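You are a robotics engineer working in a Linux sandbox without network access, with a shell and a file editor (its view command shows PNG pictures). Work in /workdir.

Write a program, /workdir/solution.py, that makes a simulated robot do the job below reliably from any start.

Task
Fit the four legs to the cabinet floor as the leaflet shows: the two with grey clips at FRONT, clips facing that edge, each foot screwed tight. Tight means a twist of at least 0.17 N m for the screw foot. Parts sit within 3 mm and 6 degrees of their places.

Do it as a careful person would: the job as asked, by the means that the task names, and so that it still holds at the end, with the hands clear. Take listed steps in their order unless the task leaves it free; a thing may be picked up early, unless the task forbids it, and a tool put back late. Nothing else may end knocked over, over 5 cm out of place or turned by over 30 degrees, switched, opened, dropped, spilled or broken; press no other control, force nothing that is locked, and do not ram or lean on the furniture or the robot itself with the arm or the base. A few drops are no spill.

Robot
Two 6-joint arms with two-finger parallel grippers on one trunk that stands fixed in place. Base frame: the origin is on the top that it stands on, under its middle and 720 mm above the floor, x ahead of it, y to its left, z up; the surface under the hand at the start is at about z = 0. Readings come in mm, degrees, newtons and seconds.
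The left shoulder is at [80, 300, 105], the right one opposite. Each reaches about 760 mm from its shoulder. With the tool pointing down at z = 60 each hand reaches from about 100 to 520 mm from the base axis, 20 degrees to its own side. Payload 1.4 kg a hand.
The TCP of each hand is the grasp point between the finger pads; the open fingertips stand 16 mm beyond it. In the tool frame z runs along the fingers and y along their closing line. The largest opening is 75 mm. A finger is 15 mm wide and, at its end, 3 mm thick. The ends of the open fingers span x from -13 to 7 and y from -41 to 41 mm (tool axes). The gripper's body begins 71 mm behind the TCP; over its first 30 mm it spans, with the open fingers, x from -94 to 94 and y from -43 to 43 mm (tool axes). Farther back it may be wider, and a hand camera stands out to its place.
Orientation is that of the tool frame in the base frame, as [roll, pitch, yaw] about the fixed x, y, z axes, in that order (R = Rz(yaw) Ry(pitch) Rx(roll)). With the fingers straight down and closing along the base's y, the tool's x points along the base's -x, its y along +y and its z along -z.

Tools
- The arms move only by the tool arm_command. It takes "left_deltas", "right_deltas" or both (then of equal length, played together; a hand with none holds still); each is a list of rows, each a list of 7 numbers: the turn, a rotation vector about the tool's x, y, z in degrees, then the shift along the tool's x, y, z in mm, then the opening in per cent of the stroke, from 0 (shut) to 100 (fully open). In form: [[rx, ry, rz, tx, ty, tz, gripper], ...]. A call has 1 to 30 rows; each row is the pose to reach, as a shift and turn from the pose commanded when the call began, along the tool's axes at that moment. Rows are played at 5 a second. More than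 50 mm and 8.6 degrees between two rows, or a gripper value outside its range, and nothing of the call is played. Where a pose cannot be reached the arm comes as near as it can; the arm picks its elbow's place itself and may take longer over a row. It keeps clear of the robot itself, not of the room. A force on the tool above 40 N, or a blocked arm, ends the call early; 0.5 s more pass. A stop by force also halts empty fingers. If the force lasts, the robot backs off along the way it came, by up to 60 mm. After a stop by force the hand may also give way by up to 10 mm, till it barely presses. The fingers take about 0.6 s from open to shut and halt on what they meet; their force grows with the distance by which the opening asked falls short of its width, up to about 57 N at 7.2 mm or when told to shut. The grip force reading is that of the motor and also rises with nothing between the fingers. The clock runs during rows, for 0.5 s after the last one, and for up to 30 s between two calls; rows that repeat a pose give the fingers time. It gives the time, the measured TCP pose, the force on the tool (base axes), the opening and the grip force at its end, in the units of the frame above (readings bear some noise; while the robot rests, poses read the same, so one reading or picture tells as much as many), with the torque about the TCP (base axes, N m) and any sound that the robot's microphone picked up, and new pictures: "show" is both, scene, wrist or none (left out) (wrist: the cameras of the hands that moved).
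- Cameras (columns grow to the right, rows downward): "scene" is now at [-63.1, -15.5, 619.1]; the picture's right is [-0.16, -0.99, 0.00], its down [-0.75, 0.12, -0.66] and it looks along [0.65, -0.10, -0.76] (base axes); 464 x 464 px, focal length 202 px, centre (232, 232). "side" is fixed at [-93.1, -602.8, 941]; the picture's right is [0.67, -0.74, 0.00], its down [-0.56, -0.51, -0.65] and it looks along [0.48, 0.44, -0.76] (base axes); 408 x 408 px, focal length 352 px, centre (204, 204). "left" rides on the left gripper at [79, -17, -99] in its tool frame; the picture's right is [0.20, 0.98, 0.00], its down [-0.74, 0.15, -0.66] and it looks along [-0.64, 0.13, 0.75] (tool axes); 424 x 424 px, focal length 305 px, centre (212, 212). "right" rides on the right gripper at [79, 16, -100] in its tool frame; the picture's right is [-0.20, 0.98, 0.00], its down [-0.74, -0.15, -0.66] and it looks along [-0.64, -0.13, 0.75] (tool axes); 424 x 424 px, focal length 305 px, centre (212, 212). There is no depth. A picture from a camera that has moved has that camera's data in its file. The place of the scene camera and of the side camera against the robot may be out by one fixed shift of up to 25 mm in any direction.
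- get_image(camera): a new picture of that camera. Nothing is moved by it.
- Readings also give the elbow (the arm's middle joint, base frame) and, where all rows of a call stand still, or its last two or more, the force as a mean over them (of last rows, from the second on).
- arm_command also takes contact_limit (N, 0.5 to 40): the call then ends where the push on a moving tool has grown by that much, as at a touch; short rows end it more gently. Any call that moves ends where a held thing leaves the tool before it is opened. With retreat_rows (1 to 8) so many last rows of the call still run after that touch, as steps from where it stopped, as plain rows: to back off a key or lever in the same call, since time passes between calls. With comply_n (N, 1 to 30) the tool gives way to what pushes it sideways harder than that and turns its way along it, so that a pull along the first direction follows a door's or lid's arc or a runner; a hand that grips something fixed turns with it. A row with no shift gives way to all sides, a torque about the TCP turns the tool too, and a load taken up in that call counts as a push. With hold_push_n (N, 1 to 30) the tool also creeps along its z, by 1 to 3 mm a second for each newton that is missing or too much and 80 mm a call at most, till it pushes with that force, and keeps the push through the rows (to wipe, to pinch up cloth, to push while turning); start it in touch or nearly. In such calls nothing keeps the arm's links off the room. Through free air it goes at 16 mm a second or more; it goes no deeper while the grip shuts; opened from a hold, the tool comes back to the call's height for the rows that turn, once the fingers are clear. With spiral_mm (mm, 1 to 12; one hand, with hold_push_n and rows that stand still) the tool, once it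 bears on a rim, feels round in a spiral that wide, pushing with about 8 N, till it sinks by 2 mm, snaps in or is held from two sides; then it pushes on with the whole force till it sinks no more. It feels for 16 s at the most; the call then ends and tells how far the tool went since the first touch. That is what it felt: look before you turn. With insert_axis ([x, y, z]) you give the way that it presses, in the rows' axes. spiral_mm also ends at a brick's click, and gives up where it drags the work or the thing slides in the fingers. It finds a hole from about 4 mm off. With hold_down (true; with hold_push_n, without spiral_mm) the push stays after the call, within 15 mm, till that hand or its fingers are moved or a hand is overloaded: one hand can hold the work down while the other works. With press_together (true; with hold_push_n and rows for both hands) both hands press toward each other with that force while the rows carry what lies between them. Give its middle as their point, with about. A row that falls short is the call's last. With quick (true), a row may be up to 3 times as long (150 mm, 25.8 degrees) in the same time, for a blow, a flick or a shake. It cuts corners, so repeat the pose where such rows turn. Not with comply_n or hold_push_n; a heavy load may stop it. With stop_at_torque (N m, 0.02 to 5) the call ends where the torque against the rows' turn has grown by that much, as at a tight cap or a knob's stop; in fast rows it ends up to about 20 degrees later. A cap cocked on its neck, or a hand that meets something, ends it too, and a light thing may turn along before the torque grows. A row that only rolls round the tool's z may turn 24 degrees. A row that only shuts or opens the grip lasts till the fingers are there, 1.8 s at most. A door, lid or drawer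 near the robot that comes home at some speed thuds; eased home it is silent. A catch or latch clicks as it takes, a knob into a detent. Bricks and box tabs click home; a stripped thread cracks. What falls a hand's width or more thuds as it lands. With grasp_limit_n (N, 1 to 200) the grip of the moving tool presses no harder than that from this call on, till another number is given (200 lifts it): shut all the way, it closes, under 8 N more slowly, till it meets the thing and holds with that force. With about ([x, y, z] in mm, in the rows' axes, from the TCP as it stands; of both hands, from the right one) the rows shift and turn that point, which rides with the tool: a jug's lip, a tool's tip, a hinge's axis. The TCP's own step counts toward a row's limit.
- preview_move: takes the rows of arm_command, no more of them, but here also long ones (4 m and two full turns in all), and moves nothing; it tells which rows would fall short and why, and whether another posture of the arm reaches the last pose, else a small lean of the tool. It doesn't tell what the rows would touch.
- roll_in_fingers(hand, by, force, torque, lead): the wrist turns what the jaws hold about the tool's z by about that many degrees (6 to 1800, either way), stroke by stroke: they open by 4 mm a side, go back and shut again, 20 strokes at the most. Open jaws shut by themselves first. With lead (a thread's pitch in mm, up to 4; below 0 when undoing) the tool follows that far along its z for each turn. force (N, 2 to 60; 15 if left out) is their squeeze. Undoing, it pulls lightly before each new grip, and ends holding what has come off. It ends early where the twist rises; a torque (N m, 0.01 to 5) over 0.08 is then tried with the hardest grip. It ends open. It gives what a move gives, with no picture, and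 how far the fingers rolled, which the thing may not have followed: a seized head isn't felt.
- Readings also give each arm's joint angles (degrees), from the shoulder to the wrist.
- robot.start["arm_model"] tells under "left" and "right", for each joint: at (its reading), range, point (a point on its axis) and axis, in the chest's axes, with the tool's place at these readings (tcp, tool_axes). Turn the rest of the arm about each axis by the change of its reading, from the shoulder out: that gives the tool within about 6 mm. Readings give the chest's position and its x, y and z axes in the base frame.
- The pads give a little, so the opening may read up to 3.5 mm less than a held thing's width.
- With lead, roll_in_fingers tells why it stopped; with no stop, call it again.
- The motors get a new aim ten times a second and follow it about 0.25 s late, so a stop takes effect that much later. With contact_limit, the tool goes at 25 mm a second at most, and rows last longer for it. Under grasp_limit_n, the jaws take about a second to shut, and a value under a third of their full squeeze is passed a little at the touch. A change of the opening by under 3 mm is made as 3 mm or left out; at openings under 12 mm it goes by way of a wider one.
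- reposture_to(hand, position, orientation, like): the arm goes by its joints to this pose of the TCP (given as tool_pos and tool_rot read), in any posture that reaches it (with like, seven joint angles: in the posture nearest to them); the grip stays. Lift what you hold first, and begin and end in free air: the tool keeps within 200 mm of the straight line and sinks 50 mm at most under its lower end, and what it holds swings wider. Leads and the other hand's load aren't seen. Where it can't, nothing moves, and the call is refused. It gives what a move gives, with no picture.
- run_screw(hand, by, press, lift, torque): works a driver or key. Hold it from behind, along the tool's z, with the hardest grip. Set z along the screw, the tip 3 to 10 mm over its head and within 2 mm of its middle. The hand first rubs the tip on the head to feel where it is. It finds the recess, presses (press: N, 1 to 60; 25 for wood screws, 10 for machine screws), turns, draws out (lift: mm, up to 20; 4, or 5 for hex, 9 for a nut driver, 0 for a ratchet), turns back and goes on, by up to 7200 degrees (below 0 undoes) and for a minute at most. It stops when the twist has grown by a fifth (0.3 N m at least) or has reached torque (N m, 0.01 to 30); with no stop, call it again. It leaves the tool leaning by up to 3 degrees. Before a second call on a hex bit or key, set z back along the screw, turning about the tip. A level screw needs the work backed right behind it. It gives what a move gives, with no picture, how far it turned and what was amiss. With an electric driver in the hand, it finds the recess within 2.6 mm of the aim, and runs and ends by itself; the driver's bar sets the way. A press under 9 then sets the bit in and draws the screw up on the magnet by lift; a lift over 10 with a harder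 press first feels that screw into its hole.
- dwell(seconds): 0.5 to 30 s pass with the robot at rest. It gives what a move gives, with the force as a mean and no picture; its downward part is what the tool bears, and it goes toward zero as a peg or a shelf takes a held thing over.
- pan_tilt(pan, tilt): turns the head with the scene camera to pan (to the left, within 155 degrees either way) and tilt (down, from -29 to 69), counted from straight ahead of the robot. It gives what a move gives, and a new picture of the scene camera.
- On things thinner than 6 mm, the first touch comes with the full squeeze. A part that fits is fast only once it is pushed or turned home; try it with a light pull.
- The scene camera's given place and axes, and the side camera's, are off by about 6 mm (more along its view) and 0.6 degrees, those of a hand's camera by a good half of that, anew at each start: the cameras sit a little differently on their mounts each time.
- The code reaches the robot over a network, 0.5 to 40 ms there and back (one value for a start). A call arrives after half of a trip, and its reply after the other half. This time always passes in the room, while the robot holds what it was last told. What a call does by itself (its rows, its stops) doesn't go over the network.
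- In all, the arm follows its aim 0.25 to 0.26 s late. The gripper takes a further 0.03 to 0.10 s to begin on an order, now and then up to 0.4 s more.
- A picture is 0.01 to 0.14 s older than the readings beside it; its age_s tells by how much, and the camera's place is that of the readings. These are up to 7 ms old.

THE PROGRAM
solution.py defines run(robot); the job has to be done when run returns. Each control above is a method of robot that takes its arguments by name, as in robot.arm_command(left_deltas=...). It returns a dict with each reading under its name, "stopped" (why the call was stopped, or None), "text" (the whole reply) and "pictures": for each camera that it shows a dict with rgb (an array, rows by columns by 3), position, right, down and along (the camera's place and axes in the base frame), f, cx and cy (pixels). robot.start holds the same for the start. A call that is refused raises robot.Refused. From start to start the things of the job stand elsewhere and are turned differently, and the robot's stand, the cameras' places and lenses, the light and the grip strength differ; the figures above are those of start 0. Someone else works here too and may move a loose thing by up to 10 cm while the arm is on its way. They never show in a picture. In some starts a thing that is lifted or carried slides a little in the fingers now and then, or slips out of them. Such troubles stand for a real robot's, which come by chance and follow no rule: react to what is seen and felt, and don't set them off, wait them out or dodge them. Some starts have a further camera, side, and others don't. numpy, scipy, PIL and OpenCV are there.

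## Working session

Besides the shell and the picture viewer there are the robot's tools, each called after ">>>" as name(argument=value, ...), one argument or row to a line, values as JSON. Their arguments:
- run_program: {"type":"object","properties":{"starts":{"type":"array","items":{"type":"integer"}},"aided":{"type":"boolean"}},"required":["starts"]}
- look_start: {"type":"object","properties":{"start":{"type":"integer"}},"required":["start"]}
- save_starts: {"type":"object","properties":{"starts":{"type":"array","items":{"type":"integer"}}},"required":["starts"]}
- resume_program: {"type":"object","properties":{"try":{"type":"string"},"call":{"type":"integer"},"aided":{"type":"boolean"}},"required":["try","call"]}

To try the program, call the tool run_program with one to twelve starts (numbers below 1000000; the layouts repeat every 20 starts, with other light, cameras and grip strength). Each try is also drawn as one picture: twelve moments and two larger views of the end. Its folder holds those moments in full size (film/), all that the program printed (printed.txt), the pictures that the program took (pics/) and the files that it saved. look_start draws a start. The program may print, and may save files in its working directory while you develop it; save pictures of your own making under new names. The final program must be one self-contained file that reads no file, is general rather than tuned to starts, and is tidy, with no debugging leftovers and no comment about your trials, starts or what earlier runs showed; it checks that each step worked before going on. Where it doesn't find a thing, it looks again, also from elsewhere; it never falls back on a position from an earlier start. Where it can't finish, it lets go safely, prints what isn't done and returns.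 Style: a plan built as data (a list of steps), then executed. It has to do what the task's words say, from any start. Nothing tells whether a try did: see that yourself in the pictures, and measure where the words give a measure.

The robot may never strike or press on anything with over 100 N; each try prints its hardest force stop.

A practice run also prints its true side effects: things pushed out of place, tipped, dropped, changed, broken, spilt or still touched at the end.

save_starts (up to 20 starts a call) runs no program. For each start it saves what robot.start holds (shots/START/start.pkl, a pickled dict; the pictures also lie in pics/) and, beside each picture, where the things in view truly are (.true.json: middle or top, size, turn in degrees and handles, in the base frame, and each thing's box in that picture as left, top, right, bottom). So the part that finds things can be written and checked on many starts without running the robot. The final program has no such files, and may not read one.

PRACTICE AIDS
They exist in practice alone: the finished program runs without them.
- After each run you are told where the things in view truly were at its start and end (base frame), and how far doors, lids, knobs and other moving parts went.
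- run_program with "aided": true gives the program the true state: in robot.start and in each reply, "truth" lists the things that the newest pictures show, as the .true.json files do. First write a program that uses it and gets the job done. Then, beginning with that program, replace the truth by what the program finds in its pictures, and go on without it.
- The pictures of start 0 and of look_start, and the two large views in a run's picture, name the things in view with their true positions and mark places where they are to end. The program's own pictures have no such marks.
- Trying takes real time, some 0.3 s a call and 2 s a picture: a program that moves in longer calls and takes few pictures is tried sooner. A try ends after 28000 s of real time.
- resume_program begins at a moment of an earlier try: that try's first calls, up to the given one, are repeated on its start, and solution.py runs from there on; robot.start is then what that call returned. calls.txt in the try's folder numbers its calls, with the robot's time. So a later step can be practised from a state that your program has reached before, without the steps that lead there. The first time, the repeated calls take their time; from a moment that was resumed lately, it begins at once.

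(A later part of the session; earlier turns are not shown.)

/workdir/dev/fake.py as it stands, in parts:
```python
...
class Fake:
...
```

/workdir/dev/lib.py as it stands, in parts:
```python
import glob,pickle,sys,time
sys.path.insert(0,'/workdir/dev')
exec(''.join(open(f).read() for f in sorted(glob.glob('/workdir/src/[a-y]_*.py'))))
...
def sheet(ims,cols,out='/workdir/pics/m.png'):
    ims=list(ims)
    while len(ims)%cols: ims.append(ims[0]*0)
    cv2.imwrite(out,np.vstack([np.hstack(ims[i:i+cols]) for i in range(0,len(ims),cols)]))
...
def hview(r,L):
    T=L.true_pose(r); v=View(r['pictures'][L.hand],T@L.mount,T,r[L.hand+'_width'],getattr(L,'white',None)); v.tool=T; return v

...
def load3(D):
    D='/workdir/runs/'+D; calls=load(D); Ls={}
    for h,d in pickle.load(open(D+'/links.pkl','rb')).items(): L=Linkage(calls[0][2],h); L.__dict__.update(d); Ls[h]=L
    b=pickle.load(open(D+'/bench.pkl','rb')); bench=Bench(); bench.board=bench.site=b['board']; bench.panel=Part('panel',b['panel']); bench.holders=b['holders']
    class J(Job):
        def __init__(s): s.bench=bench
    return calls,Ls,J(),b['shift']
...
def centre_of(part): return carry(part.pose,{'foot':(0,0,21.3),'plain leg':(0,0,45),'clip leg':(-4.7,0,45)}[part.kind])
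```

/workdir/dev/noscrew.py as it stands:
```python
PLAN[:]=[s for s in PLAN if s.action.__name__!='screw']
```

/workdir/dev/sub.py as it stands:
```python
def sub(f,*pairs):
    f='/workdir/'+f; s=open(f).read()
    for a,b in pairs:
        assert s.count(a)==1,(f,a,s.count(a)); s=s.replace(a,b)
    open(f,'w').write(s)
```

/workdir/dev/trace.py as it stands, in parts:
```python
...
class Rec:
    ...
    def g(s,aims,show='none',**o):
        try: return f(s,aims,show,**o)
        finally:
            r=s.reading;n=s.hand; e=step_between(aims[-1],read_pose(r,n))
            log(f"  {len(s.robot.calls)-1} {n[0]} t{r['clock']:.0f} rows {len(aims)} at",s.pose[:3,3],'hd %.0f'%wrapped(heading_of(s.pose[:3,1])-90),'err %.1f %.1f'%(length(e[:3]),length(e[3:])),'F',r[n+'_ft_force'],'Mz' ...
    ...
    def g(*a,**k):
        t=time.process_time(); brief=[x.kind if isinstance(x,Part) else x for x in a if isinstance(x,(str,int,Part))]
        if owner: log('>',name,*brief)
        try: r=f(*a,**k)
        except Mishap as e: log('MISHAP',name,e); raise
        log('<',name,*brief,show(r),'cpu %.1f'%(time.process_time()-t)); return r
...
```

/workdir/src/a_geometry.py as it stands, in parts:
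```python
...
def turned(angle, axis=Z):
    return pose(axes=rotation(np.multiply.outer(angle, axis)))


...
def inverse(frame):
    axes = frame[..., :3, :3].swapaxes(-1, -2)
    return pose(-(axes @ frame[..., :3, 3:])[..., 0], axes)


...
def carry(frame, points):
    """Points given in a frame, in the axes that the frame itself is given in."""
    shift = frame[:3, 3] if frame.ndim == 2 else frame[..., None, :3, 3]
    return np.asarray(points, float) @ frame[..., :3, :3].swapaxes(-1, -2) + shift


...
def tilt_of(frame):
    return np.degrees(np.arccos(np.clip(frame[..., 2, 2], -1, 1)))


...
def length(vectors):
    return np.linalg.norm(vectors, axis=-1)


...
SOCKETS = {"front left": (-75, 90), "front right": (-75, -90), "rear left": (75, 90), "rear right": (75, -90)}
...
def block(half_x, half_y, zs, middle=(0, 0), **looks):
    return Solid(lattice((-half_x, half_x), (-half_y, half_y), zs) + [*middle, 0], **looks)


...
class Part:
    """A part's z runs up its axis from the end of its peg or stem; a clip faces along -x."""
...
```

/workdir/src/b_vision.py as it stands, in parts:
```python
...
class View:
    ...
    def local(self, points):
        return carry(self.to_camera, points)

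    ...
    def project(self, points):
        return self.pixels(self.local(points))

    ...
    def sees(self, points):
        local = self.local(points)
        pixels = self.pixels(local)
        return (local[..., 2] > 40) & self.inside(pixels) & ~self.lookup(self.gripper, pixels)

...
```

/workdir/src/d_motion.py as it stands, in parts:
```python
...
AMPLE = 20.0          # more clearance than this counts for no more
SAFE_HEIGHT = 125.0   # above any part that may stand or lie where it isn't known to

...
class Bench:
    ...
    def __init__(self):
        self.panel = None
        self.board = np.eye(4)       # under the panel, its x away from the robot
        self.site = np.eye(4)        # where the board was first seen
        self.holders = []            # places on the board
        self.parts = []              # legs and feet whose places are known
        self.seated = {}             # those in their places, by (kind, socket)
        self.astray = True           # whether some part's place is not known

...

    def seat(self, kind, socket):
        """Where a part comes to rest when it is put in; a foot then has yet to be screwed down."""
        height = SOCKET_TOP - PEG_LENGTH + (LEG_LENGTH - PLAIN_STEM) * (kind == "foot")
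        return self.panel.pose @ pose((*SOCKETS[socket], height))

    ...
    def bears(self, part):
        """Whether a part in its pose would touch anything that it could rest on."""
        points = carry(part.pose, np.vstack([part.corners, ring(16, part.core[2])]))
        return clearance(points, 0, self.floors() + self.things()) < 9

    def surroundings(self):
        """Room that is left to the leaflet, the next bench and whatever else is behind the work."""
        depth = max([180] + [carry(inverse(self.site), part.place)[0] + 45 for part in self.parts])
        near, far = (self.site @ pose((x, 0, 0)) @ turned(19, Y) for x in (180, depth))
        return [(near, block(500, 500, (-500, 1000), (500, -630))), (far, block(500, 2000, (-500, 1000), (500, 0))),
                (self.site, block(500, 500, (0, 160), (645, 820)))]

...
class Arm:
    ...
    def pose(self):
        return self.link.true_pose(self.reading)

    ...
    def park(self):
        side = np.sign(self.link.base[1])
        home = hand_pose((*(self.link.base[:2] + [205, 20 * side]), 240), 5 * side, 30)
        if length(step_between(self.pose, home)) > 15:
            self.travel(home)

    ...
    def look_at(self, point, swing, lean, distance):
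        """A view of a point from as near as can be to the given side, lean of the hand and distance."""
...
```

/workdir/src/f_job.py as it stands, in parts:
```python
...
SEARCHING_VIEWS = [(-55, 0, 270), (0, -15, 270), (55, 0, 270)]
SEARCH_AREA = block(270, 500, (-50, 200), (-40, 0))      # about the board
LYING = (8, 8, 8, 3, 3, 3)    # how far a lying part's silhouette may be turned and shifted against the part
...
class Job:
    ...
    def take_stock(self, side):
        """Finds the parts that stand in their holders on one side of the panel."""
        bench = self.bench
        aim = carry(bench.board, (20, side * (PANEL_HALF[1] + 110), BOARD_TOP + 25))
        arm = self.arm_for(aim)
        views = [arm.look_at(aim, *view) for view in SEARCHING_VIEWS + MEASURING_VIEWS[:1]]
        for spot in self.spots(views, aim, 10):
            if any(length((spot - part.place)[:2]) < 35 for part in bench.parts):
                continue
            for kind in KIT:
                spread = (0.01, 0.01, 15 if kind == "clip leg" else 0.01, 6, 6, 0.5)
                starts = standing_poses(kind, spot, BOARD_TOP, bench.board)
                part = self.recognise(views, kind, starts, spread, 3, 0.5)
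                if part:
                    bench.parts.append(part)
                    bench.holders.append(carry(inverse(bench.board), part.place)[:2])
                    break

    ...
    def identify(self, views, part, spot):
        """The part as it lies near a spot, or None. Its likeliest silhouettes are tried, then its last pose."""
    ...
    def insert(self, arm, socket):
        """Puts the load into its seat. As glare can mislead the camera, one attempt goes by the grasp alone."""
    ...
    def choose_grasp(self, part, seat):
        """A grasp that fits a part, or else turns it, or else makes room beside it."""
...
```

>>> run_program(
  starts=[20,21,22,23,24,25,26,27,28,29],
  aided=true,
)

```text
start 20: the program ran to its end; ended at 1084 s after 559 calls; force stops 0; side effects: none; picture: runs/020_start20/film.png
truly, at the start (base frame, mm): plinth clip leg middle [345.0, 108.0, 57.0], turned -90.0 degrees; plinth clip leg middle [265.0, -257.0, 57.0], turned -90.0 degrees; plain leg middle [425.0, 108.0, 57.0], turned -90.0 degrees; plain leg middle [385.0, -257.0, 57.0], turned -90.0 degrees; screw foot middle [420.0, 186.0, 33.0], turned -90.0 degrees; screw foot middle [400.0, -330.0, 33.0], turned -90.0 degrees; screw foot middle [389.0, 255.0, 33.0], turned -90.0 degrees; screw foot middle [260.0, -330.0, 33.0], turned -90.0 degrees; leg leaflet middle [589.0, -454.0, 133.0], turned -87.0 degrees; cabinet floor panel middle [325.0, -75.0, 32.0], turned -90.0 degrees; leg kit board middle [325.0, -40.0, 13.0], turned -90.0 degrees; vice jaw middle [414.0, 640.0, 93.0], slid to -2.0 (shut -2.0, open 55.0); worktop end piece middle [720.0, 450.0, 194.0], turned 0.0 degrees; vice handle middle [293.0, 640.0, 57.0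], turned to 0.0 degrees (shut 0.0, open 4900.0); orange t-shirt middle [77.0, -597.0, 44.0], its own corners (two of the hem, then the upper outer ends) [[-17.0, -605.0, 3.0], [87.0, -579.0, 2.0], [-4.0, -726.0, 12.0], [8.0, -538.0, 1.0]], the middle of its top edge [187.0, -629.0, 5.0], 12% lying open
truly, at the end (base frame, mm): plinth clip leg middle [246.0, 16.0, 78.0], turned -91.0 degrees; plinth clip leg middle [245.0, -164.0, 78.0], turned -92.0 degrees; plain leg middle [401.0, 15.0, 78.0], turned -92.0 degrees; plain leg middle [399.0, -165.0, 78.0], turned -91.0 degrees; screw foot middle [401.0, 15.0, 124.0], turned 169.0 degrees; screw foot middle [399.0, -165.0, 124.0], turned -61.0 degrees; screw foot middle [251.0, 16.0, 124.0], turned -141.0 degrees; screw foot middle [249.0, -164.0, 124.0], turned -32.0 degrees; cabinet floor panel middle [325.0, -75.0, 32.0], turned -90.0 degrees; leg kit board middle [325.0, -40.0, 13.0], turned -90.0 degrees; vice handle middle [293.0, 640.0, 57.0], turned to 0.0 degrees (shut 0.0, open 4900.0); leg leaflet middle [589.0, -454.0, 133.0], turned -87.0 degrees; orange t-shirt middle [77.0, -597.0, 44.0], its own corners (two of the hem, then the upper outer ends) [[-17.0, -605.0, 3.0], [87.0, -579.0, 2.0], [-4.0, -726.0, 12.0], [8.0, -538.0, 1.0]], the middle of its top edge [187.0, -629.0, 5.0], 12% lying open; vice jaw middle [414.0, 640.0, 93.0], slid to -2.0 (shut -2.0, open 55.0)
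truly, parts that move: vice jaw slides from -2 (shut) to 55 (open) mm: -2 at the start, -2 to -2 on the way, -2 at the end; vice handle turns from 0 (shut) to 4900 (open) degrees: 0 at the start, 0 to 0 on the way, 0 at the end
All four legs are fitted and their feet are tight.

start 21: the program ran to its end; ended at 1160 s after 580 calls; force stops 0; side effects: none; picture: runs/020_start21/film.png
truly, at the start (base frame, mm): plinth clip leg middle [345.0, 58.0, 57.0], turned -90.0 degrees; plinth clip leg middle [265.0, -307.0, 57.0], turned -90.0 degrees; plain leg middle [425.0, 58.0, 57.0], turned -90.0 degrees; plain leg middle [385.0, -307.0, 57.0], turned -90.0 degrees; screw foot middle [420.0, 136.0, 33.0], turned -90.0 degrees; screw foot middle [400.0, -380.0, 33.0], turned -90.0 degrees; screw foot middle [389.0, 205.0, 33.0], turned -90.0 degrees; screw foot middle [260.0, -380.0, 33.0], turned -90.0 degrees; cabinet floor panel middle [325.0, -125.0, 32.0], turned -90.0 degrees; leg kit board middle [325.0, -90.0, 13.0], turned -90.0 degrees; leg leaflet middle [574.0, -504.0, 133.0], turned -90.0 degrees; worktop end piece middle [720.0, 400.0, 194.0], turned 0.0 degrees; fuse box case middle [505.0, -245.0, -229.0], turned -90.0 degrees; fuse box kit board middle [463.0, -245.0, -257.0], turned -90.0 degrees
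truly, at the end (base frame, mm): plinth clip leg middle [246.0, -34.0, 78.0], turned -91.0 degrees; plinth clip leg middle [245.0, -214.0, 78.0], turned -92.0 degrees; plain leg middle [401.0, -35.0, 78.0], turned -91.0 degrees; plain leg middle [399.0, -215.0, 78.0], turned -91.0 degrees; screw foot middle [401.0, -35.0, 124.0], turned -106.0 degrees; screw foot middle [399.0, -215.0, 124.0], turned -71.0 degrees; screw foot middle [251.0, -34.0, 124.0], turned -141.0 degrees; screw foot middle [249.0, -214.0, 124.0], turned -82.0 degrees; cabinet floor panel middle [325.0, -125.0, 32.0], turned -90.0 degrees; vice handle middle [293.0, 590.0, 57.0], turned to 0.0 degrees (shut 0.0, open 4900.0); leg kit board middle [325.0, -90.0, 13.0], turned -90.0 degrees; vice jaw middle [414.0, 590.0, 93.0], slid to -2.0 (shut -2.0, open 55.0); leg leaflet middle [574.0, -504.0, 133.0], turned -90.0 degrees; orange t-shirt middle [77.0, -647.0, 44.0], its own corners (two of the hem, then the upper outer ends) [[-17.0, -655.0, 3.0], [87.0, -629.0, 2.0], [-4.0, -776.0, 12.0], [8.0, -588.0, 1.0]], the middle of its top edge [187.0, -679.0, 5.0], 12% lying open
truly, parts that move: vice handle turns from 0 (shut) to 4900 (open) degrees: 0 at the start, 0 to 0 on the way, 0 at the end; vice jaw slides from -2 (shut) to 55 (open) mm: -2 at the start, -2 to -2 on the way, -2 at the end
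All four legs are fitted and their feet are tight.

start 22: the program ran to its end; ended at 1167 s after 576 calls; force stops 0; side effects: none; picture: runs/020_start22/film.png
truly, at the start (base frame, mm): plinth clip leg middle [345.0, 108.0, 57.0], turned -90.0 degrees; plinth clip leg middle [265.0, -257.0, 57.0], turned -90.0 degrees; plain leg middle [425.0, 108.0, 57.0], turned -90.0 degrees; plain leg middle [385.0, -257.0, 57.0], turned -90.0 degrees; screw foot middle [420.0, 186.0, 33.0], turned -90.0 degrees; screw foot middle [400.0, -330.0, 33.0], turned -90.0 degrees; screw foot middle [389.0, 255.0, 33.0], turned -90.0 degrees; screw foot middle [260.0, -330.0, 33.0], turned -90.0 degrees; leg leaflet middle [586.0, -453.0, 133.0], turned -89.0 degrees; cabinet floor panel middle [325.0, -75.0, 32.0], turned -90.0 degrees; leg kit board middle [325.0, -40.0, 13.0], turned -90.0 degrees; vice jaw middle [414.0, 640.0, 93.0], slid to -2.0 (shut -2.0, open 55.0); worktop end piece middle [720.0, 450.0, 194.0], turned 0.0 degrees; vice handle middle [293.0, 640.0, 57.0], turned to 0.0 degrees (shut 0.0, open 4900.0); orange t-shirt middle [77.0, -597.0, 44.0], its own corners (two of the hem, then the upper outer ends) [[-17.0, -605.0, 3.0], [87.0, -579.0, 2.0], [-4.0, -726.0, 12.0], [8.0, -538.0, 1.0]], the middle of its top edge [187.0, -629.0, 5.0], 12% lying open
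truly, at the end (base frame, mm): plinth clip leg middle [246.0, 16.0, 78.0], turned -91.0 degrees; plinth clip leg middle [245.0, -164.0, 78.0], turned -92.0 degrees; plain leg middle [401.0, 15.0, 78.0], turned -92.0 degrees; plain leg middle [399.0, -165.0, 78.0], turned -92.0 degrees; screw foot middle [401.0, 15.0, 124.0], turned 168.0 degrees; screw foot middle [399.0, -165.0, 124.0], turned -61.0 degrees; screw foot middle [251.0, 16.0, 124.0], turned -93.0 degrees; screw foot middle [249.0, -164.0, 124.0], turned -83.0 degrees; cabinet floor panel middle [325.0, -75.0, 32.0], turned -90.0 degrees; vice handle middle [293.0, 640.0, 57.0], turned to 0.0 degrees (shut 0.0, open 4900.0); leg kit board middle [325.0, -40.0, 13.0], turned -90.0 degrees; leg leaflet middle [586.0, -453.0, 133.0], turned -89.0 degrees; vice jaw middle [414.0, 640.0, 93.0], slid to -2.0 (shut -2.0, open 55.0); orange t-shirt middle [77.0, -597.0, 44.0], its own corners (two of the hem, then the upper outer ends) [[-17.0, -605.0, 3.0], [87.0, -579.0, 2.0], [-4.0, -726.0, 12.0], [8.0, -538.0, 1.0]], the middle of its top edge [187.0, -629.0, 5.0], 12% lying open
truly, parts that move: vice jaw slides from -2 (shut) to 55 (open) mm: -2 at the start, -2 to -2 on the way, -2 at the end; vice handle turns from 0 (shut) to 4900 (open) degrees: 0 at the start, 0 to 0 on the way, 0 at the end
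set the foot on the front left leg: the foot slipped out of the left hand
All four legs are fitted and their feet are tight.

start 23: the program ran to its end; ended at 1088 s after 552 calls; force stops 0; side effects: none; picture: runs/020_start23/film.png
truly, at the start (base frame, mm): plinth clip leg middle [345.0, 108.0, 57.0], turned -90.0 degrees; plinth clip leg middle [265.0, -257.0, 57.0], turned -90.0 degrees; plain leg middle [425.0, 108.0, 57.0], turned -90.0 degrees; plain leg middle [385.0, -257.0, 57.0], turned -90.0 degrees; screw foot middle [420.0, 186.0, 33.0], turned -90.0 degrees; screw foot middle [400.0, -330.0, 33.0], turned -90.0 degrees; screw foot middle [389.0, 255.0, 33.0], turned -90.0 degrees; screw foot middle [260.0, -330.0, 33.0], turned -90.0 degrees; leg leaflet middle [599.0, -436.0, 133.0], turned -93.0 degrees; cabinet floor panel middle [325.0, -75.0, 32.0], turned -90.0 degrees; leg kit board middle [325.0, -40.0, 13.0], turned -90.0 degrees; worktop end piece middle [720.0, 450.0, 194.0], turned 0.0 degrees; main switch middle [553.0, -380.0, -218.0], turned -90.0 degrees; fuse box case middle [505.0, -195.0, -229.0], turned -90.0 degrees; fuse box kit board middle [463.0, -195.0, -257.0], turned -90.0 degrees; fuse box cover middle [505.0, 88.0, -240.0], turned -90.0 degrees
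truly, at the end (base frame, mm): plinth clip leg middle [246.0, 16.0, 78.0], turned -91.0 degrees; plinth clip leg middle [245.0, -164.0, 78.0], turned -91.0 degrees; plain leg middle [401.0, 15.0, 78.0], turned -91.0 degrees; plain leg middle [399.0, -166.0, 78.0], turned -91.0 degrees; screw foot middle [401.0, 15.0, 124.0], turned 169.0 degrees; screw foot middle [399.0, -166.0, 124.0], turned -61.0 degrees; screw foot middle [251.0, 15.0, 124.0], turned -150.0 degrees; screw foot middle [249.0, -164.0, 124.0], turned -85.0 degrees; cabinet floor panel middle [325.0, -75.0, 32.0], turned -90.0 degrees; leg kit board middle [325.0, -40.0, 13.0], turned -90.0 degrees; vice handle middle [293.0, 640.0, 57.0], turned to 0.0 degrees (shut 0.0, open 4900.0); leg leaflet middle [599.0, -436.0, 133.0], turned -93.0 degrees; vice jaw middle [414.0, 640.0, 93.0], slid to -2.0 (shut -2.0, open 55.0); orange t-shirt middle [77.0, -597.0, 44.0], its own corners (two of the hem, then the upper outer ends) [[-17.0, -605.0, 3.0], [87.0, -579.0, 2.0], [-4.0, -726.0, 12.0], [8.0, -538.0, 1.0]], the middle of its top edge [187.0, -629.0, 5.0], 12% lying open
truly, parts that move: vice handle turns from 0 (shut) to 4900 (open) degrees: 0 at the start, 0 to 0 on the way, 0 at the end; vice jaw slides from -2 (shut) to 55 (open) mm: -2 at the start, -2 to -2 on the way, -2 at the end
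All four legs are fitted and their feet are tight.

start 24: the program ran to its end; ended at 2718 s after 878 calls; force stops 0; side effects: none; picture: runs/020_start24/film.png
truly, at the start (base frame, mm): plinth clip leg middle [345.0, 108.0, 57.0], turned -90.0 degrees; plinth clip leg middle [265.0, -257.0, 57.0], turned -90.0 degrees; plain leg middle [425.0, 108.0, 57.0], turned -90.0 degrees; plain leg middle [385.0, -257.0, 57.0], turned -90.0 degrees; screw foot middle [420.0, 186.0, 33.0], turned -90.0 degrees; screw foot middle [400.0, -330.0, 33.0], turned -90.0 degrees; screw foot middle [389.0, 255.0, 33.0], turned -90.0 degrees; screw foot middle [260.0, -330.0, 33.0], turned -90.0 degrees; leg leaflet middle [587.0, -455.0, 133.0], turned -93.0 degrees; cabinet floor panel middle [325.0, -75.0, 32.0], turned -90.0 degrees; leg kit board middle [325.0, -40.0, 13.0], turned -90.0 degrees; vice jaw middle [414.0, 640.0, 93.0], slid to -2.0 (shut -2.0, open 55.0); worktop end piece middle [720.0, 450.0, 194.0], turned 0.0 degrees; vice handle middle [293.0, 640.0, 57.0], turned to 0.0 degrees (shut 0.0, open 4900.0); orange t-shirt middle [77.0, -597.0, 44.0], its own corners (two of the hem, then the upper outer ends) [[-17.0, -605.0, 3.0], [87.0, -579.0, 2.0], [-4.0, -726.0, 12.0], [8.0, -538.0, 1.0]], the middle of its top edge [187.0, -629.0, 5.0], 12% lying open
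truly, at the end (base frame, mm): plinth clip leg middle [246.0, 15.0, 78.0], turned -90.0 degrees; plinth clip leg middle [246.0, -165.0, 78.0], turned -90.0 degrees; plain leg middle [400.0, 15.0, 78.0], turned -90.0 degrees; plain leg middle [400.0, -165.0, 78.0], turned -89.0 degrees; screw foot middle [591.0, 23.0, 19.0], turned -131.0 degrees; screw foot middle [400.0, -330.0, 33.0], turned -90.0 degrees; screw foot middle [389.0, 255.0, 33.0], turned -90.0 degrees; screw foot middle [260.0, -330.0, 33.0], turned -90.0 degrees; cabinet floor panel middle [325.0, -75.0, 32.0], turned -90.0 degrees; vice handle middle [293.0, 640.0, 57.0], turned to 0.0 degrees (shut 0.0, open 4900.0); leg kit board middle [325.0, -40.0, 13.0], turned -90.0 degrees; leg leaflet middle [587.0, -455.0, 133.0], turned -93.0 degrees; vice jaw middle [414.0, 640.0, 93.0], slid to -2.0 (shut -2.0, open 55.0); orange t-shirt middle [77.0, -597.0, 44.0], its own corners (two of the hem, then the upper outer ends) [[-17.0, -605.0, 3.0], [87.0, -579.0, 2.0], [-4.0, -726.0, 12.0], [8.0, -538.0, 1.0]], the middle of its top edge [187.0, -629.0, 5.0], 12% lying open
truly, parts that move: vice jaw slides from -2 (shut) to 55 (open) mm: -2 at the start, -2 to -2 on the way, -2 at the end; vice handle turns from 0 (shut) to 4900 (open) degrees: 0 at the start, 0 to 0 on the way, 0 at the end
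set the foot on the rear left leg: the foot slipped out of the left hand
set the foot on the rear left leg: the foot is nowhere to be seen
set the foot on the rear left leg: the foot is nowhere to be seen
set the foot on the rear left leg: the foot is nowhere to be seen
set the foot on the rear left leg: the foot is nowhere to be seen
set the foot on the rear left leg: the foot is nowhere to be seen
set the foot on the rear left leg: the foot is nowhere to be seen
set the foot on the rear left leg: the foot is nowhere to be seen
Not done: set the foot on the rear left leg; screw the rear left foot tight; set the foot on the front left leg; screw the front left foot tight; set the foot on the rear right leg; screw the rear right foot tight; set the foot on the front right leg; screw the front right foot tight; check all parts

start 25: the program ran to its end; ended at 1094 s after 535 calls; force stops 0; side effects: none; picture: runs/020_start25/film.png
truly, at the start (base frame, mm): plinth clip leg middle [345.0, 108.0, 57.0], turned -90.0 degrees; plinth clip leg middle [265.0, -257.0, 57.0], turned -90.0 degrees; plain leg middle [425.0, 108.0, 57.0], turned -90.0 degrees; plain leg middle [385.0, -257.0, 57.0], turned -90.0 degrees; screw foot middle [420.0, 186.0, 33.0], turned -90.0 degrees; screw foot middle [400.0, -330.0, 33.0], turned -90.0 degrees; screw foot middle [389.0, 255.0, 33.0], turned -90.0 degrees; screw foot middle [260.0, -330.0, 33.0], turned -90.0 degrees; leg leaflet middle [597.0, -438.0, 133.0], turned -93.0 degrees; cabinet floor panel middle [325.0, -75.0, 32.0], turned -90.0 degrees; leg kit board middle [325.0, -40.0, 13.0], turned -90.0 degrees; vice jaw middle [414.0, 640.0, 93.0], slid to -2.0 (shut -2.0, open 55.0);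 worktop end piece middle [720.0, 450.0, 194.0], turned 0.0 degrees; vice handle middle [293.0, 640.0, 57.0], turned to 0.0 degrees (shut 0.0, open 4900.0); orange t-shirt middle [77.0, -597.0, 44.0], its own corners (two of the hem, then the upper outer ends) [[-17.0, -605.0, 3.0], [87.0, -579.0, 2.0], [-4.0, -726.0, 12.0], [8.0, -538.0, 1.0]], the middle of its top edge [187.0, -629.0, 5.0], 12% lying open
truly, at the end (base frame, mm): plinth clip leg middle [246.0, 16.0, 78.0], turned -91.0 degrees; plinth clip leg middle [245.0, -164.0, 78.0], turned -91.0 degrees; plain leg middle [400.0, 15.0, 78.0], turned -91.0 degrees; plain leg middle [399.0, -165.0, 78.0], turned -91.0 degrees; screw foot middle [400.0, 15.0, 124.0], turned 170.0 degrees; screw foot middle [399.0, -165.0, 124.0], turned -61.0 degrees; screw foot middle [250.0, 16.0, 124.0], turned -151.0 degrees; screw foot middle [249.0, -164.0, 124.0], turned -95.0 degrees; cabinet floor panel middle [325.0, -75.0, 32.0], turned -90.0 degrees; vice handle middle [293.0, 640.0, 57.0], turned to 0.0 degrees (shut 0.0, open 4900.0); leg kit board middle [325.0, -40.0, 13.0], turned -90.0 degrees; leg leaflet middle [597.0, -438.0, 133.0], turned -93.0 degrees; vice jaw middle [414.0, 640.0, 93.0], slid to -2.0 (shut -2.0, open 55.0); orange t-shirt middle [77.0, -597.0, 44.0], its own corners (two of the hem, then the upper outer ends) [[-17.0, -605.0, 3.0], [87.0, -579.0, 2.0], [-4.0, -726.0, 12.0], [8.0, -538.0, 1.0]], the middle of its top edge [187.0, -629.0, 5.0], 12% lying open
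truly, parts that move: vice jaw slides from -2 (shut) to 55 (open) mm: -2 at the start, -2 to -2 on the way, -2 at the end; vice handle turns from 0 (shut) to 4900 (open) degrees: 0 at the start, 0 to 0 on the way, 0 at the end
All four legs are fitted and their feet are tight.

start 26: the program ran to its end; ended at 1354 s after 631 calls; force stops 0; side effects: none; picture: runs/020_start26/film.png
truly, at the start (base frame, mm): plinth clip leg middle [345.0, 108.0, 57.0], turned -90.0 degrees; plinth clip leg middle [265.0, -257.0, 57.0], turned -90.0 degrees; plain leg middle [425.0, 108.0, 57.0], turned -90.0 degrees; plain leg middle [385.0, -257.0, 57.0], turned -90.0 degrees; screw foot middle [420.0, 186.0, 33.0], turned -90.0 degrees; screw foot middle [400.0, -330.0, 33.0], turned -90.0 degrees; screw foot middle [389.0, 255.0, 33.0], turned -90.0 degrees; screw foot middle [260.0, -330.0, 33.0], turned -90.0 degrees; leg leaflet middle [594.0, -456.0, 133.0], turned -92.0 degrees; cabinet floor panel middle [325.0, -75.0, 32.0], turned -90.0 degrees; leg kit board middle [325.0, -40.0, 13.0], turned -90.0 degrees; vice jaw middle [414.0, 640.0, 93.0], slid to -2.0 (shut -2.0, open 55.0); worktop end piece middle [720.0, 450.0, 194.0], turned 0.0 degrees; vice handle middle [293.0, 640.0, 57.0], turned to 0.0 degrees (shut 0.0, open 4900.0); orange t-shirt middle [77.0, -597.0, 44.0], its own corners (two of the hem, then the upper outer ends) [[-17.0, -605.0, 3.0], [87.0, -579.0, 2.0], [-4.0, -726.0, 12.0], [8.0, -538.0, 1.0]], the middle of its top edge [187.0, -629.0, 5.0], 12% lying open
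truly, at the end (base frame, mm): plinth clip leg middle [246.0, 16.0, 78.0], turned -91.0 degrees; plinth clip leg middle [245.0, -164.0, 78.0], turned -91.0 degrees; plain leg middle [401.0, 14.0, 78.0], turned -91.0 degrees; plain leg middle [399.0, -166.0, 78.0], turned -2.0 degrees; screw foot middle [401.0, 14.0, 124.0], turned 170.0 degrees; screw foot middle [399.0, -166.0, 124.0], turned -59.0 degrees; screw foot middle [251.0, 16.0, 124.0], turned -152.0 degrees; screw foot middle [249.0, -165.0, 124.0], turned -22.0 degrees; cabinet floor panel middle [325.0, -75.0, 32.0], turned -90.0 degrees; vice handle middle [293.0, 640.0, 57.0], turned to 0.0 degrees (shut 0.0, open 4900.0); leg kit board middle [325.0, -40.0, 13.0], turned -90.0 degrees; vice jaw middle [414.0, 640.0, 93.0], slid to -2.0 (shut -2.0, open 55.0); leg leaflet middle [594.0, -456.0, 133.0], turned -92.0 degrees; orange t-shirt middle [77.0, -597.0, 44.0], its own corners (two of the hem, then the upper outer ends) [[-17.0, -605.0, 3.0], [87.0, -579.0, 2.0], [-4.0, -726.0, 12.0], [8.0, -538.0, 1.0]], the middle of its top edge [187.0, -629.0, 5.0], 12% lying open
truly, parts that move: vice jaw slides from -2 (shut) to 55 (open) mm: -2 at the start, -2 to -2 on the way, -2 at the end; vice handle turns from 0 (shut) to 4900 (open) degrees: 0 at the start, 0 to 0 on the way, 0 at the end
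fit the plain leg at the rear right: the plain leg slipped out of the right hand
fit the plain leg at the rear right: the plain leg slipped out of the right hand
All four legs are fitted and their feet are tight.

start 27: the program ran to its end; ended at 1106 s after 553 calls; force stops 0; side effects: none; picture: runs/020_start27/film.png
truly, at the start (base frame, mm): plinth clip leg middle [345.0, 108.0, 57.0], turned -90.0 degrees; plinth clip leg middle [265.0, -257.0, 57.0], turned -90.0 degrees; plain leg middle [425.0, 108.0, 57.0], turned -90.0 degrees; plain leg middle [385.0, -257.0, 57.0], turned -90.0 degrees; screw foot middle [420.0, 186.0, 33.0], turned -90.0 degrees; screw foot middle [400.0, -330.0, 33.0], turned -90.0 degrees; screw foot middle [389.0, 255.0, 33.0], turned -90.0 degrees; screw foot middle [260.0, -330.0, 33.0], turned -90.0 degrees; leg leaflet middle [596.0, -444.0, 133.0], turned -90.0 degrees; cabinet floor panel middle [325.0, -75.0, 32.0], turned -90.0 degrees; leg kit board middle [325.0, -40.0, 13.0], turned -90.0 degrees; vice jaw middle [414.0, 640.0, 93.0], slid to -2.0 (shut -2.0, open 55.0); worktop end piece middle [720.0, 450.0, 194.0], turned 0.0 degrees; vice handle middle [293.0, 640.0, 57.0], turned to 0.0 degrees (shut 0.0, open 4900.0); fuse box case middle [505.0, -195.0, -229.0], turned -90.0 degrees; fuse box kit board middle [463.0, -195.0, -257.0], turned -90.0 degrees
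truly, at the end (base frame, mm): plinth clip leg middle [246.0, 16.0, 78.0], turned -92.0 degrees; plinth clip leg middle [245.0, -164.0, 78.0], turned -91.0 degrees; plain leg middle [401.0, 15.0, 78.0], turned -91.0 degrees; plain leg middle [399.0, -165.0, 78.0], turned -91.0 degrees; screw foot middle [401.0, 15.0, 124.0], turned 171.0 degrees; screw foot middle [399.0, -165.0, 124.0], turned -73.0 degrees; screw foot middle [251.0, 16.0, 124.0], turned -152.0 degrees; screw foot middle [249.0, -164.0, 124.0], turned -81.0 degrees; cabinet floor panel middle [325.0, -75.0, 32.0], turned -90.0 degrees; leg kit board middle [325.0, -40.0, 13.0], turned -90.0 degrees; vice handle middle [293.0, 640.0, 57.0], turned to 0.0 degrees (shut 0.0, open 4900.0); leg leaflet middle [596.0, -444.0, 133.0], turned -90.0 degrees; vice jaw middle [414.0, 640.0, 93.0], slid to -2.0 (shut -2.0, open 55.0); orange t-shirt middle [77.0, -597.0, 44.0], its own corners (two of the hem, then the upper outer ends) [[-17.0, -605.0, 3.0], [87.0, -579.0, 2.0], [-4.0, -726.0, 12.0], [8.0, -538.0, 1.0]], the middle of its top edge [187.0, -629.0, 5.0], 12% lying open
truly, parts that move: vice jaw slides from -2 (shut) to 55 (open) mm: -2 at the start, -2 to -2 on the way, -2 at the end; vice handle turns from 0 (shut) to 4900 (open) degrees: 0 at the start, 0 to 0 on the way, 0 at the end
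All four legs are fitted and their feet are tight.

start 28: the program ran to its end; ended at 1315 s after 629 calls; force stops 0; side effects: none; picture: runs/020_start28/film.png
truly, at the start (base frame, mm): plinth clip leg middle [345.0, 108.0, 57.0], turned -90.0 degrees; plinth clip leg middle [265.0, -257.0, 57.0], turned -90.0 degrees; plain leg middle [425.0, 108.0, 57.0], turned -90.0 degrees; plain leg middle [385.0, -257.0, 57.0], turned -90.0 degrees; screw foot middle [420.0, 186.0, 33.0], turned -90.0 degrees; screw foot middle [400.0, -330.0, 33.0], turned -90.0 degrees; screw foot middle [389.0, 255.0, 33.0], turned -90.0 degrees; screw foot middle [260.0, -330.0, 33.0], turned -90.0 degrees; leg leaflet middle [597.0, -451.0, 133.0], turned -87.0 degrees; cabinet floor panel middle [325.0, -75.0, 32.0], turned -90.0 degrees; leg kit board middle [325.0, -40.0, 13.0], turned -90.0 degrees; worktop end piece middle [720.0, 450.0, 194.0], turned 0.0 degrees; vice handle middle [293.0, 640.0, 57.0], turned to 0.0 degrees (shut 0.0, open 4900.0); main switch middle [553.0, -380.0, -218.0], turned -90.0 degrees; fuse box case middle [505.0, -195.0, -229.0], turned -90.0 degrees; fuse box kit board middle [463.0, -195.0, -257.0], turned -90.0 degrees
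truly, at the end (base frame, mm): plinth clip leg middle [246.0, 16.0, 78.0], turned -91.0 degrees; plinth clip leg middle [245.0, -164.0, 78.0], turned -90.0 degrees; plain leg middle [400.0, 15.0, 78.0], turned -91.0 degrees; plain leg middle [399.0, -165.0, 78.0], turned 89.0 degrees; screw foot middle [400.0, 15.0, 124.0], turned 170.0 degrees; screw foot middle [399.0, -165.0, 124.0], turned -62.0 degrees; screw foot middle [250.0, 16.0, 124.0], turned -5.0 degrees; screw foot middle [249.0, -164.0, 124.0], turned -81.0 degrees; cabinet floor panel middle [325.0, -75.0, 32.0], turned -90.0 degrees; leg kit board middle [325.0, -40.0, 13.0], turned -90.0 degrees; vice handle middle [293.0, 640.0, 57.0], turned to 0.0 degrees (shut 0.0, open 4900.0); leg leaflet middle [597.0, -451.0, 133.0], turned -87.0 degrees; vice jaw middle [414.0, 640.0, 93.0], slid to -2.0 (shut -2.0, open 55.0); orange t-shirt middle [77.0, -597.0, 44.0], its own corners (two of the hem, then the upper outer ends) [[-17.0, -605.0, 3.0], [87.0, -579.0, 2.0], [-4.0, -726.0, 12.0], [8.0, -538.0, 1.0]], the middle of its top edge [187.0, -629.0, 5.0], 12% lying open
truly, parts that move: vice handle turns from 0 (shut) to 4900 (open) degrees: 0 at the start, 0 to 0 on the way, 0 at the end; vice jaw slides from -2 (shut) to 55 (open) mm: -2 at the start, -2 to -2 on the way, -2 at the end
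fit the plain leg at the rear right: the plain leg slipped out of the right hand
set the foot on the front left leg: the foot slipped out of the left hand
All four legs are fitted and their feet are tight.

start 29: the program ran to its end; ended at 1070 s after 527 calls; force stops 0; side effects: none; picture: runs/020_start29/film.png
truly, at the start (base frame, mm): plinth clip leg middle [345.0, 108.0, 57.0], turned -90.0 degrees; plinth clip leg middle [265.0, -257.0, 57.0], turned -90.0 degrees; plain leg middle [425.0, 108.0, 57.0], turned -90.0 degrees; plain leg middle [385.0, -257.0, 57.0], turned -90.0 degrees; screw foot middle [420.0, 186.0, 33.0], turned -90.0 degrees; screw foot middle [400.0, -330.0, 33.0], turned -90.0 degrees; screw foot middle [389.0, 255.0, 33.0], turned -90.0 degrees; screw foot middle [260.0, -330.0, 33.0], turned -90.0 degrees; leg leaflet middle [593.0, -454.0, 133.0], turned -89.0 degrees; cabinet floor panel middle [325.0, -75.0, 32.0], turned -90.0 degrees; leg kit board middle [325.0, -40.0, 13.0], turned -90.0 degrees; worktop end piece middle [720.0, 450.0, 194.0], turned 0.0 degrees; fuse box case middle [505.0, -195.0, -229.0], turned -90.0 degrees; fuse box kit board middle [463.0, -195.0, -257.0], turned -90.0 degrees; fuse box cover middle [505.0, 88.0, -240.0], turned -90.0 degrees; orange t-shirt middle [77.0, -597.0, 44.0], its own corners (two of the hem, then the upper outer ends) [[-17.0, -605.0, 3.0], [87.0, -579.0, 2.0], [-4.0, -726.0, 12.0], [8.0, -538.0, 1.0]], the middle of its top edge [187.0, -629.0, 5.0], 12% lying open
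truly, at the end (base frame, mm): plinth clip leg middle [246.0, 16.0, 78.0], turned -91.0 degrees; plinth clip leg middle [245.0, -164.0, 78.0], turned -92.0 degrees; plain leg middle [401.0, 15.0, 78.0], turned -92.0 degrees; plain leg middle [399.0, -165.0, 78.0], turned -92.0 degrees; screw foot middle [401.0, 15.0, 124.0], turned 169.0 degrees; screw foot middle [399.0, -165.0, 124.0], turned -62.0 degrees; screw foot middle [251.0, 16.0, 124.0], turned -152.0 degrees; screw foot middle [249.0, -164.0, 124.0], turned -82.0 degrees; cabinet floor panel middle [325.0, -75.0, 32.0], turned -90.0 degrees; leg kit board middle [325.0, -40.0, 13.0], turned -90.0 degrees; vice handle middle [293.0, 640.0, 57.0], turned to 0.0 degrees (shut 0.0, open 4900.0); leg leaflet middle [593.0, -454.0, 133.0], turned -89.0 degrees; vice jaw middle [414.0, 640.0, 93.0], slid to -2.0 (shut -2.0, open 55.0); orange t-shirt middle [77.0, -597.0, 44.0], its own corners (two of the hem, then the upper outer ends) [[-17.0, -605.0, 3.0], [87.0, -579.0, 2.0], [-4.0, -726.0, 12.0], [8.0, -538.0, 1.0]], the middle of its top edge [187.0, -629.0, 5.0], 12% lying open
truly, parts that move: vice jaw slides from -2 (shut) to 55 (open) mm: -2 at the start, -2 to -2 on the way, -2 at the end; vice handle turns from 0 (shut) to 4900 (open) degrees: 0 at the start, 0 to 0 on the way, 0 at the end
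All four legs are fitted and their feet are tight.
```

```bash
cd /workdir && grep -n -B6 -A2 "MISHAP fit the foot slipped" runs/020_start24/log.txt | cut -c1-190; cd dev; export OMP_NUM_THREADS=1 OPENBLAS_NUM_THREADS=1; cat > t36.py <<'EOF'
from fake import *
import lib
calls,Ls,j0,shift=load3('020_start24'); print('shift',shift); job=Job(Fake(0)); b=job.bench; b.__dict__.update(j0.bench.__dict__)
for h in Ls: job.arms[h].link=Ls[h]; job.arms[h].white=Ls[h].white
job.working=job.arms['left']
for a in job.arms.values(): a.park()
for s in SOCKETS:
    k='clip leg' if 'front' in s else 'plain leg'; p=Part(k,b.seat(k,s)); b.parts.append(p); b.seated[k,s]=p
b.parts+=[Part('foot',pose(np.array(c)-shift)) for c in((400,-330,12),(389,255,12),(260,-330,12))]
at=np.array([591.,23,19])-shift; c=[]
for i,(n,kw,r) in enumerate(calls[:260]):
    for h in Ls:
        if i>75 and h in r.get('pictures',{}) and 'right_tool_rot' in r:
            v=hview(r,Ls[h])
            if v.sees(at): c.append((round(length(v.local(at))),i,h,v))
c.sort(key=lambda x:x[0]); print([x[:3] for x in c[:12]])
ims=[]
for d,i,h,v in c[:3]:
    im=(255*(v.rgb[:,:,::-1]/255.)**.75).astype(np.uint8); cv2.circle(im,tuple(v.project(at).astype(int)),30,(0,0,255),1); ims.append(im)
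sheet(ims,3)
for hd in range(0,360,45):
    p=Part('foot',pose(at)@turned(hd)@turned(60,Y)@pose(-21.3*Z)); b.parts.append(p); b.astray=False
    try: g=job.choose_grasp(p,b.seat('foot','rear left')); print(hd,g.part is p,g.arm.hand,'worth %.0f'%g.worth,g.tool[:3,3].round(),'lean %.0f'%(180-tilt_of(g.tool)),'hand lean %.0f'%(180-tilt_of(p.pose@g.tool)),g.fits,g.spare); b.parts.remove(p)
    except Mishap as e: print(hd,e)
b.astray=True
for a in job.arms.values():
    for side in SEARCHING_VIEWS:
        a.view=lambda:None
        try: a.look_at(at,*side); cam=a.pose@a.link.mount; print(a.hand,side,cam[:3,3].round(),'lean %.0f'%(180-tilt_of(a.pose)))
        except Mishap as e: print(a.hand,side,e)
    a.park()
EOF
python3 t36.py
```

```text
446-  77 l t208 rows 1 at [392.1 202.   46.5] hd 60 err 0.2 0.8 F [0.2, -0.2, -0.1] Mz 0.01 w 50.3   
447-  78 l t209 rows 4 at [391.  202.2  80.2] hd 60 err 0.2 1.7 F [-1.9, 0.8, -1.2] Mz 0.0 w 50.3   
448-< pick  cpu 0.3
449-> insert rear left
450-  79 l t212 rows 11 at [379.1 100.5 161.1] hd 5 err 0.4 1.1 F [0.4, -1.7, 0.5] Mz 0.02 w 0.0  stopped in row 11 (left hand): the held thing left the tool; the commanded pose is now the m
451-MISHAP insert the foot slipped out of the left hand
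452:MISHAP fit the foot slipped out of the left hand
453-  80 l t213 rows 1 at [379.2 100.9 161. ] hd 5 err 0.2 0.3 F [0.7, -0.9, 0.1] Mz -0.02 w 74.9   
454-> fit foot rear left
shift [ 26. -19.   0.]
[(300, 204, 'left'), (318, 203, 'left'), (331, 85, 'left'), (331, 86, 'left'), (351, 84, 'left'), (351, 103, 'right'), (353, 104, 'right'), (361, 87, 'left'), (369, 88, 'left'), (372, 205, 'left'), (378, 206, 'left'), (378, 207, 'left')]
0 True left worth 24 [-10.   2.  33.] lean 95 hand lean 36 False 24.0
45 True right worth 27 [-4.  0. 32.] lean 105 hand lean 45 False 24.0
90 True left worth 3 [-8.  3. 41.] lean 45 hand lean 22 True 24.0
135 True left worth 34 [-0.  0. 41.] lean 25 hand lean 35 False 24.0
180 True right worth 19 [ 2. -0. 36.] lean 25 hand lean 36 False 24.0
225 True left worth 4 [-6. -4. 43.] lean 35 hand lean 33 True 24.0
270 True right worth 2 [-7. -4. 41.] lean 45 hand lean 28 True 24.0
315 True left worth 26 [-4.  0. 32.] lean 105 hand lean 45 False 24.0
left (-55, 0, 270) [380. 235. 237.] lean 24
left (0, -15, 270) the left arm has no place to look from
left (55, 0, 270) [341.  87. 205.] lean 24
right (-55, 0, 270) [350. -82. 221.] lean 24
right (0, -15, 270) the right arm has no place to look from
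right (55, 0, 270) [ 361. -100.  221.] lean 24
```

View /workdir/pics/m.png

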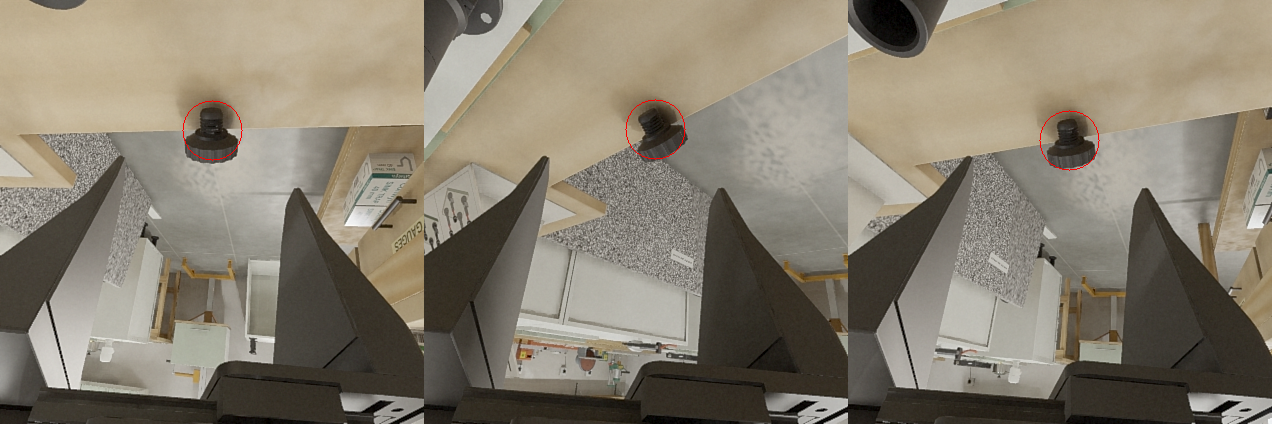

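```bash
cd /workdir && python3 - <<'EOF'
import sys; sys.path.insert(0,'/workdir/dev')
from sub import sub
sub('src/f_job.py',('SEARCH_AREA = block(270, 500, (-50, 200), (-40, 0))      # about the board','SEARCH_AREA = block(310, 540, (-50, 200))      # about the board, as far as the hands reach'))
EOF
cd dev; export OMP_NUM_THREADS=1 OPENBLAS_NUM_THREADS=1; python3 - <<'EOF'
src=open('t36.py').read().split("ims=[]")[0]
open('t37.py','w').write(src+'''
for ids,h in (((203,204,205),'left'),((84,85,86),'left'),((102,103,104),'right'),((87,88,89),'left')):
    views=[hview(calls[i][2],Ls[h]) for i in ids if h in calls[i][2].get('pictures',{})]
    spots=job.spots(views,at*[1,1,0]+30*Z,4); print(ids,len(views),np.array(spots).round().tolist(),'true',at)
    for s in spots:
        p=job.identify(views,Part('foot',pose((380,100,130))),s); print('   ',s.round(),p and (centre_of(p)-at).round(1),p and round(tilt_of(p.pose)),p and b.bears(p))
''')
EOF
python3 t37.py
```

```text
shift [ 26. -19.   0.]
[(300, 204, 'left'), (318, 203, 'left'), (331, 85, 'left'), (331, 86, 'left'), (351, 84, 'left'), (351, 103, 'right'), (353, 104, 'right'), (361, 87, 'left'), (369, 88, 'left'), (372, 205, 'left'), (378, 206, 'left'), (378, 207, 'left')]
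(203, 204, 205) 3 [[579.0, 35.0, 28.0], [544.0, 56.0, 55.0]] true [565.  42.  19.]
    [579.  35.  28.] [ 0.9 -0.9  0.3] 62 True
    [544.  56.  55.] [-0.7 -0.   1.7] 62 True
(84, 85, 86) 3 [[579.0, 35.0, 19.0], [544.0, 49.0, 55.0]] true [565.  42.  19.]
    [579.  35.  19.] [ 0.8 -0.4 -0.1] 62 True
    [544.  49.  55.] [-0.1 -0.1  0.9] 61 True
(102, 103, 104) 3 [[586.0, 49.0, 19.0], [551.0, 28.0, 46.0], [516.0, 7.0, 73.0]] true [565.  42.  19.]
    [586.  49.  19.] [3.3 2.  0.5] 62 True
    [551.  28.  46.] [-0.6 -0.   4.1] 60 True
    [516.   7.  73.] None None None
(87, 88, 89) 3 [[565.0, 42.0, 28.0], [607.0, 21.0, 10.0], [530.0, 56.0, 55.0]] true [565.  42.  19.]
    [565.  42.  28.] [ 1.4 -1.3 -1. ] 63 True
    [607.  21.  10.] [ 1.6 -1.3 -1.2] 64 True
    [530.  56.  55.] [-2.  -1.  15.1] 149 True
```

```bash
cd /workdir && python3 - <<'EOF'
import sys; sys.path.insert(0,'/workdir/dev')
from sub import sub
sub('src/d_motion.py',
('''        self.holders = []            # places on the board
''','''        self.depth = WORK_DEPTH      # how far behind the site's middle the hands have to go
        self.holders = []            # places on the board
'''),
('''SAFE_HEIGHT = 125.0   #''','''WORK_DEPTH = 180.0    # from the panel's middle to a little behind the board
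SAFE_HEIGHT = 125.0   #'''),
('''        depth = max([180] + [carry(inverse(self.site), part.place)[0] + 45 for part in self.parts])
        near, far = (self.site @ pose((x, 0, 0)) @ turned(19, Y) for x in (180, depth))
''','''        near, far = (self.site @ pose(depth * X) @ turned(19, Y) for depth in (WORK_DEPTH, self.depth))
'''),
('''    def seat(self, kind, socket):
''','''    def add(self, part):
        self.parts.append(part)
        self.depth = max(self.depth, carry(inverse(self.site), part.place)[0] + 60)

    def seat(self, kind, socket):
'''))
s=open('src/f_job.py').read(); print(s.count('bench.parts.append(part)')); open('src/f_job.py','w').write(s.replace('bench.parts.append(part)','bench.add(part)'))
EOF
./make.sh dev/trace.py dev/noscrew.py dev/drop.py; du -sh runs; df -h /workdir | tail -1
```

```text
3
7.0G	runs
/dev/vda        252G  9.1G   73G  12% /
```

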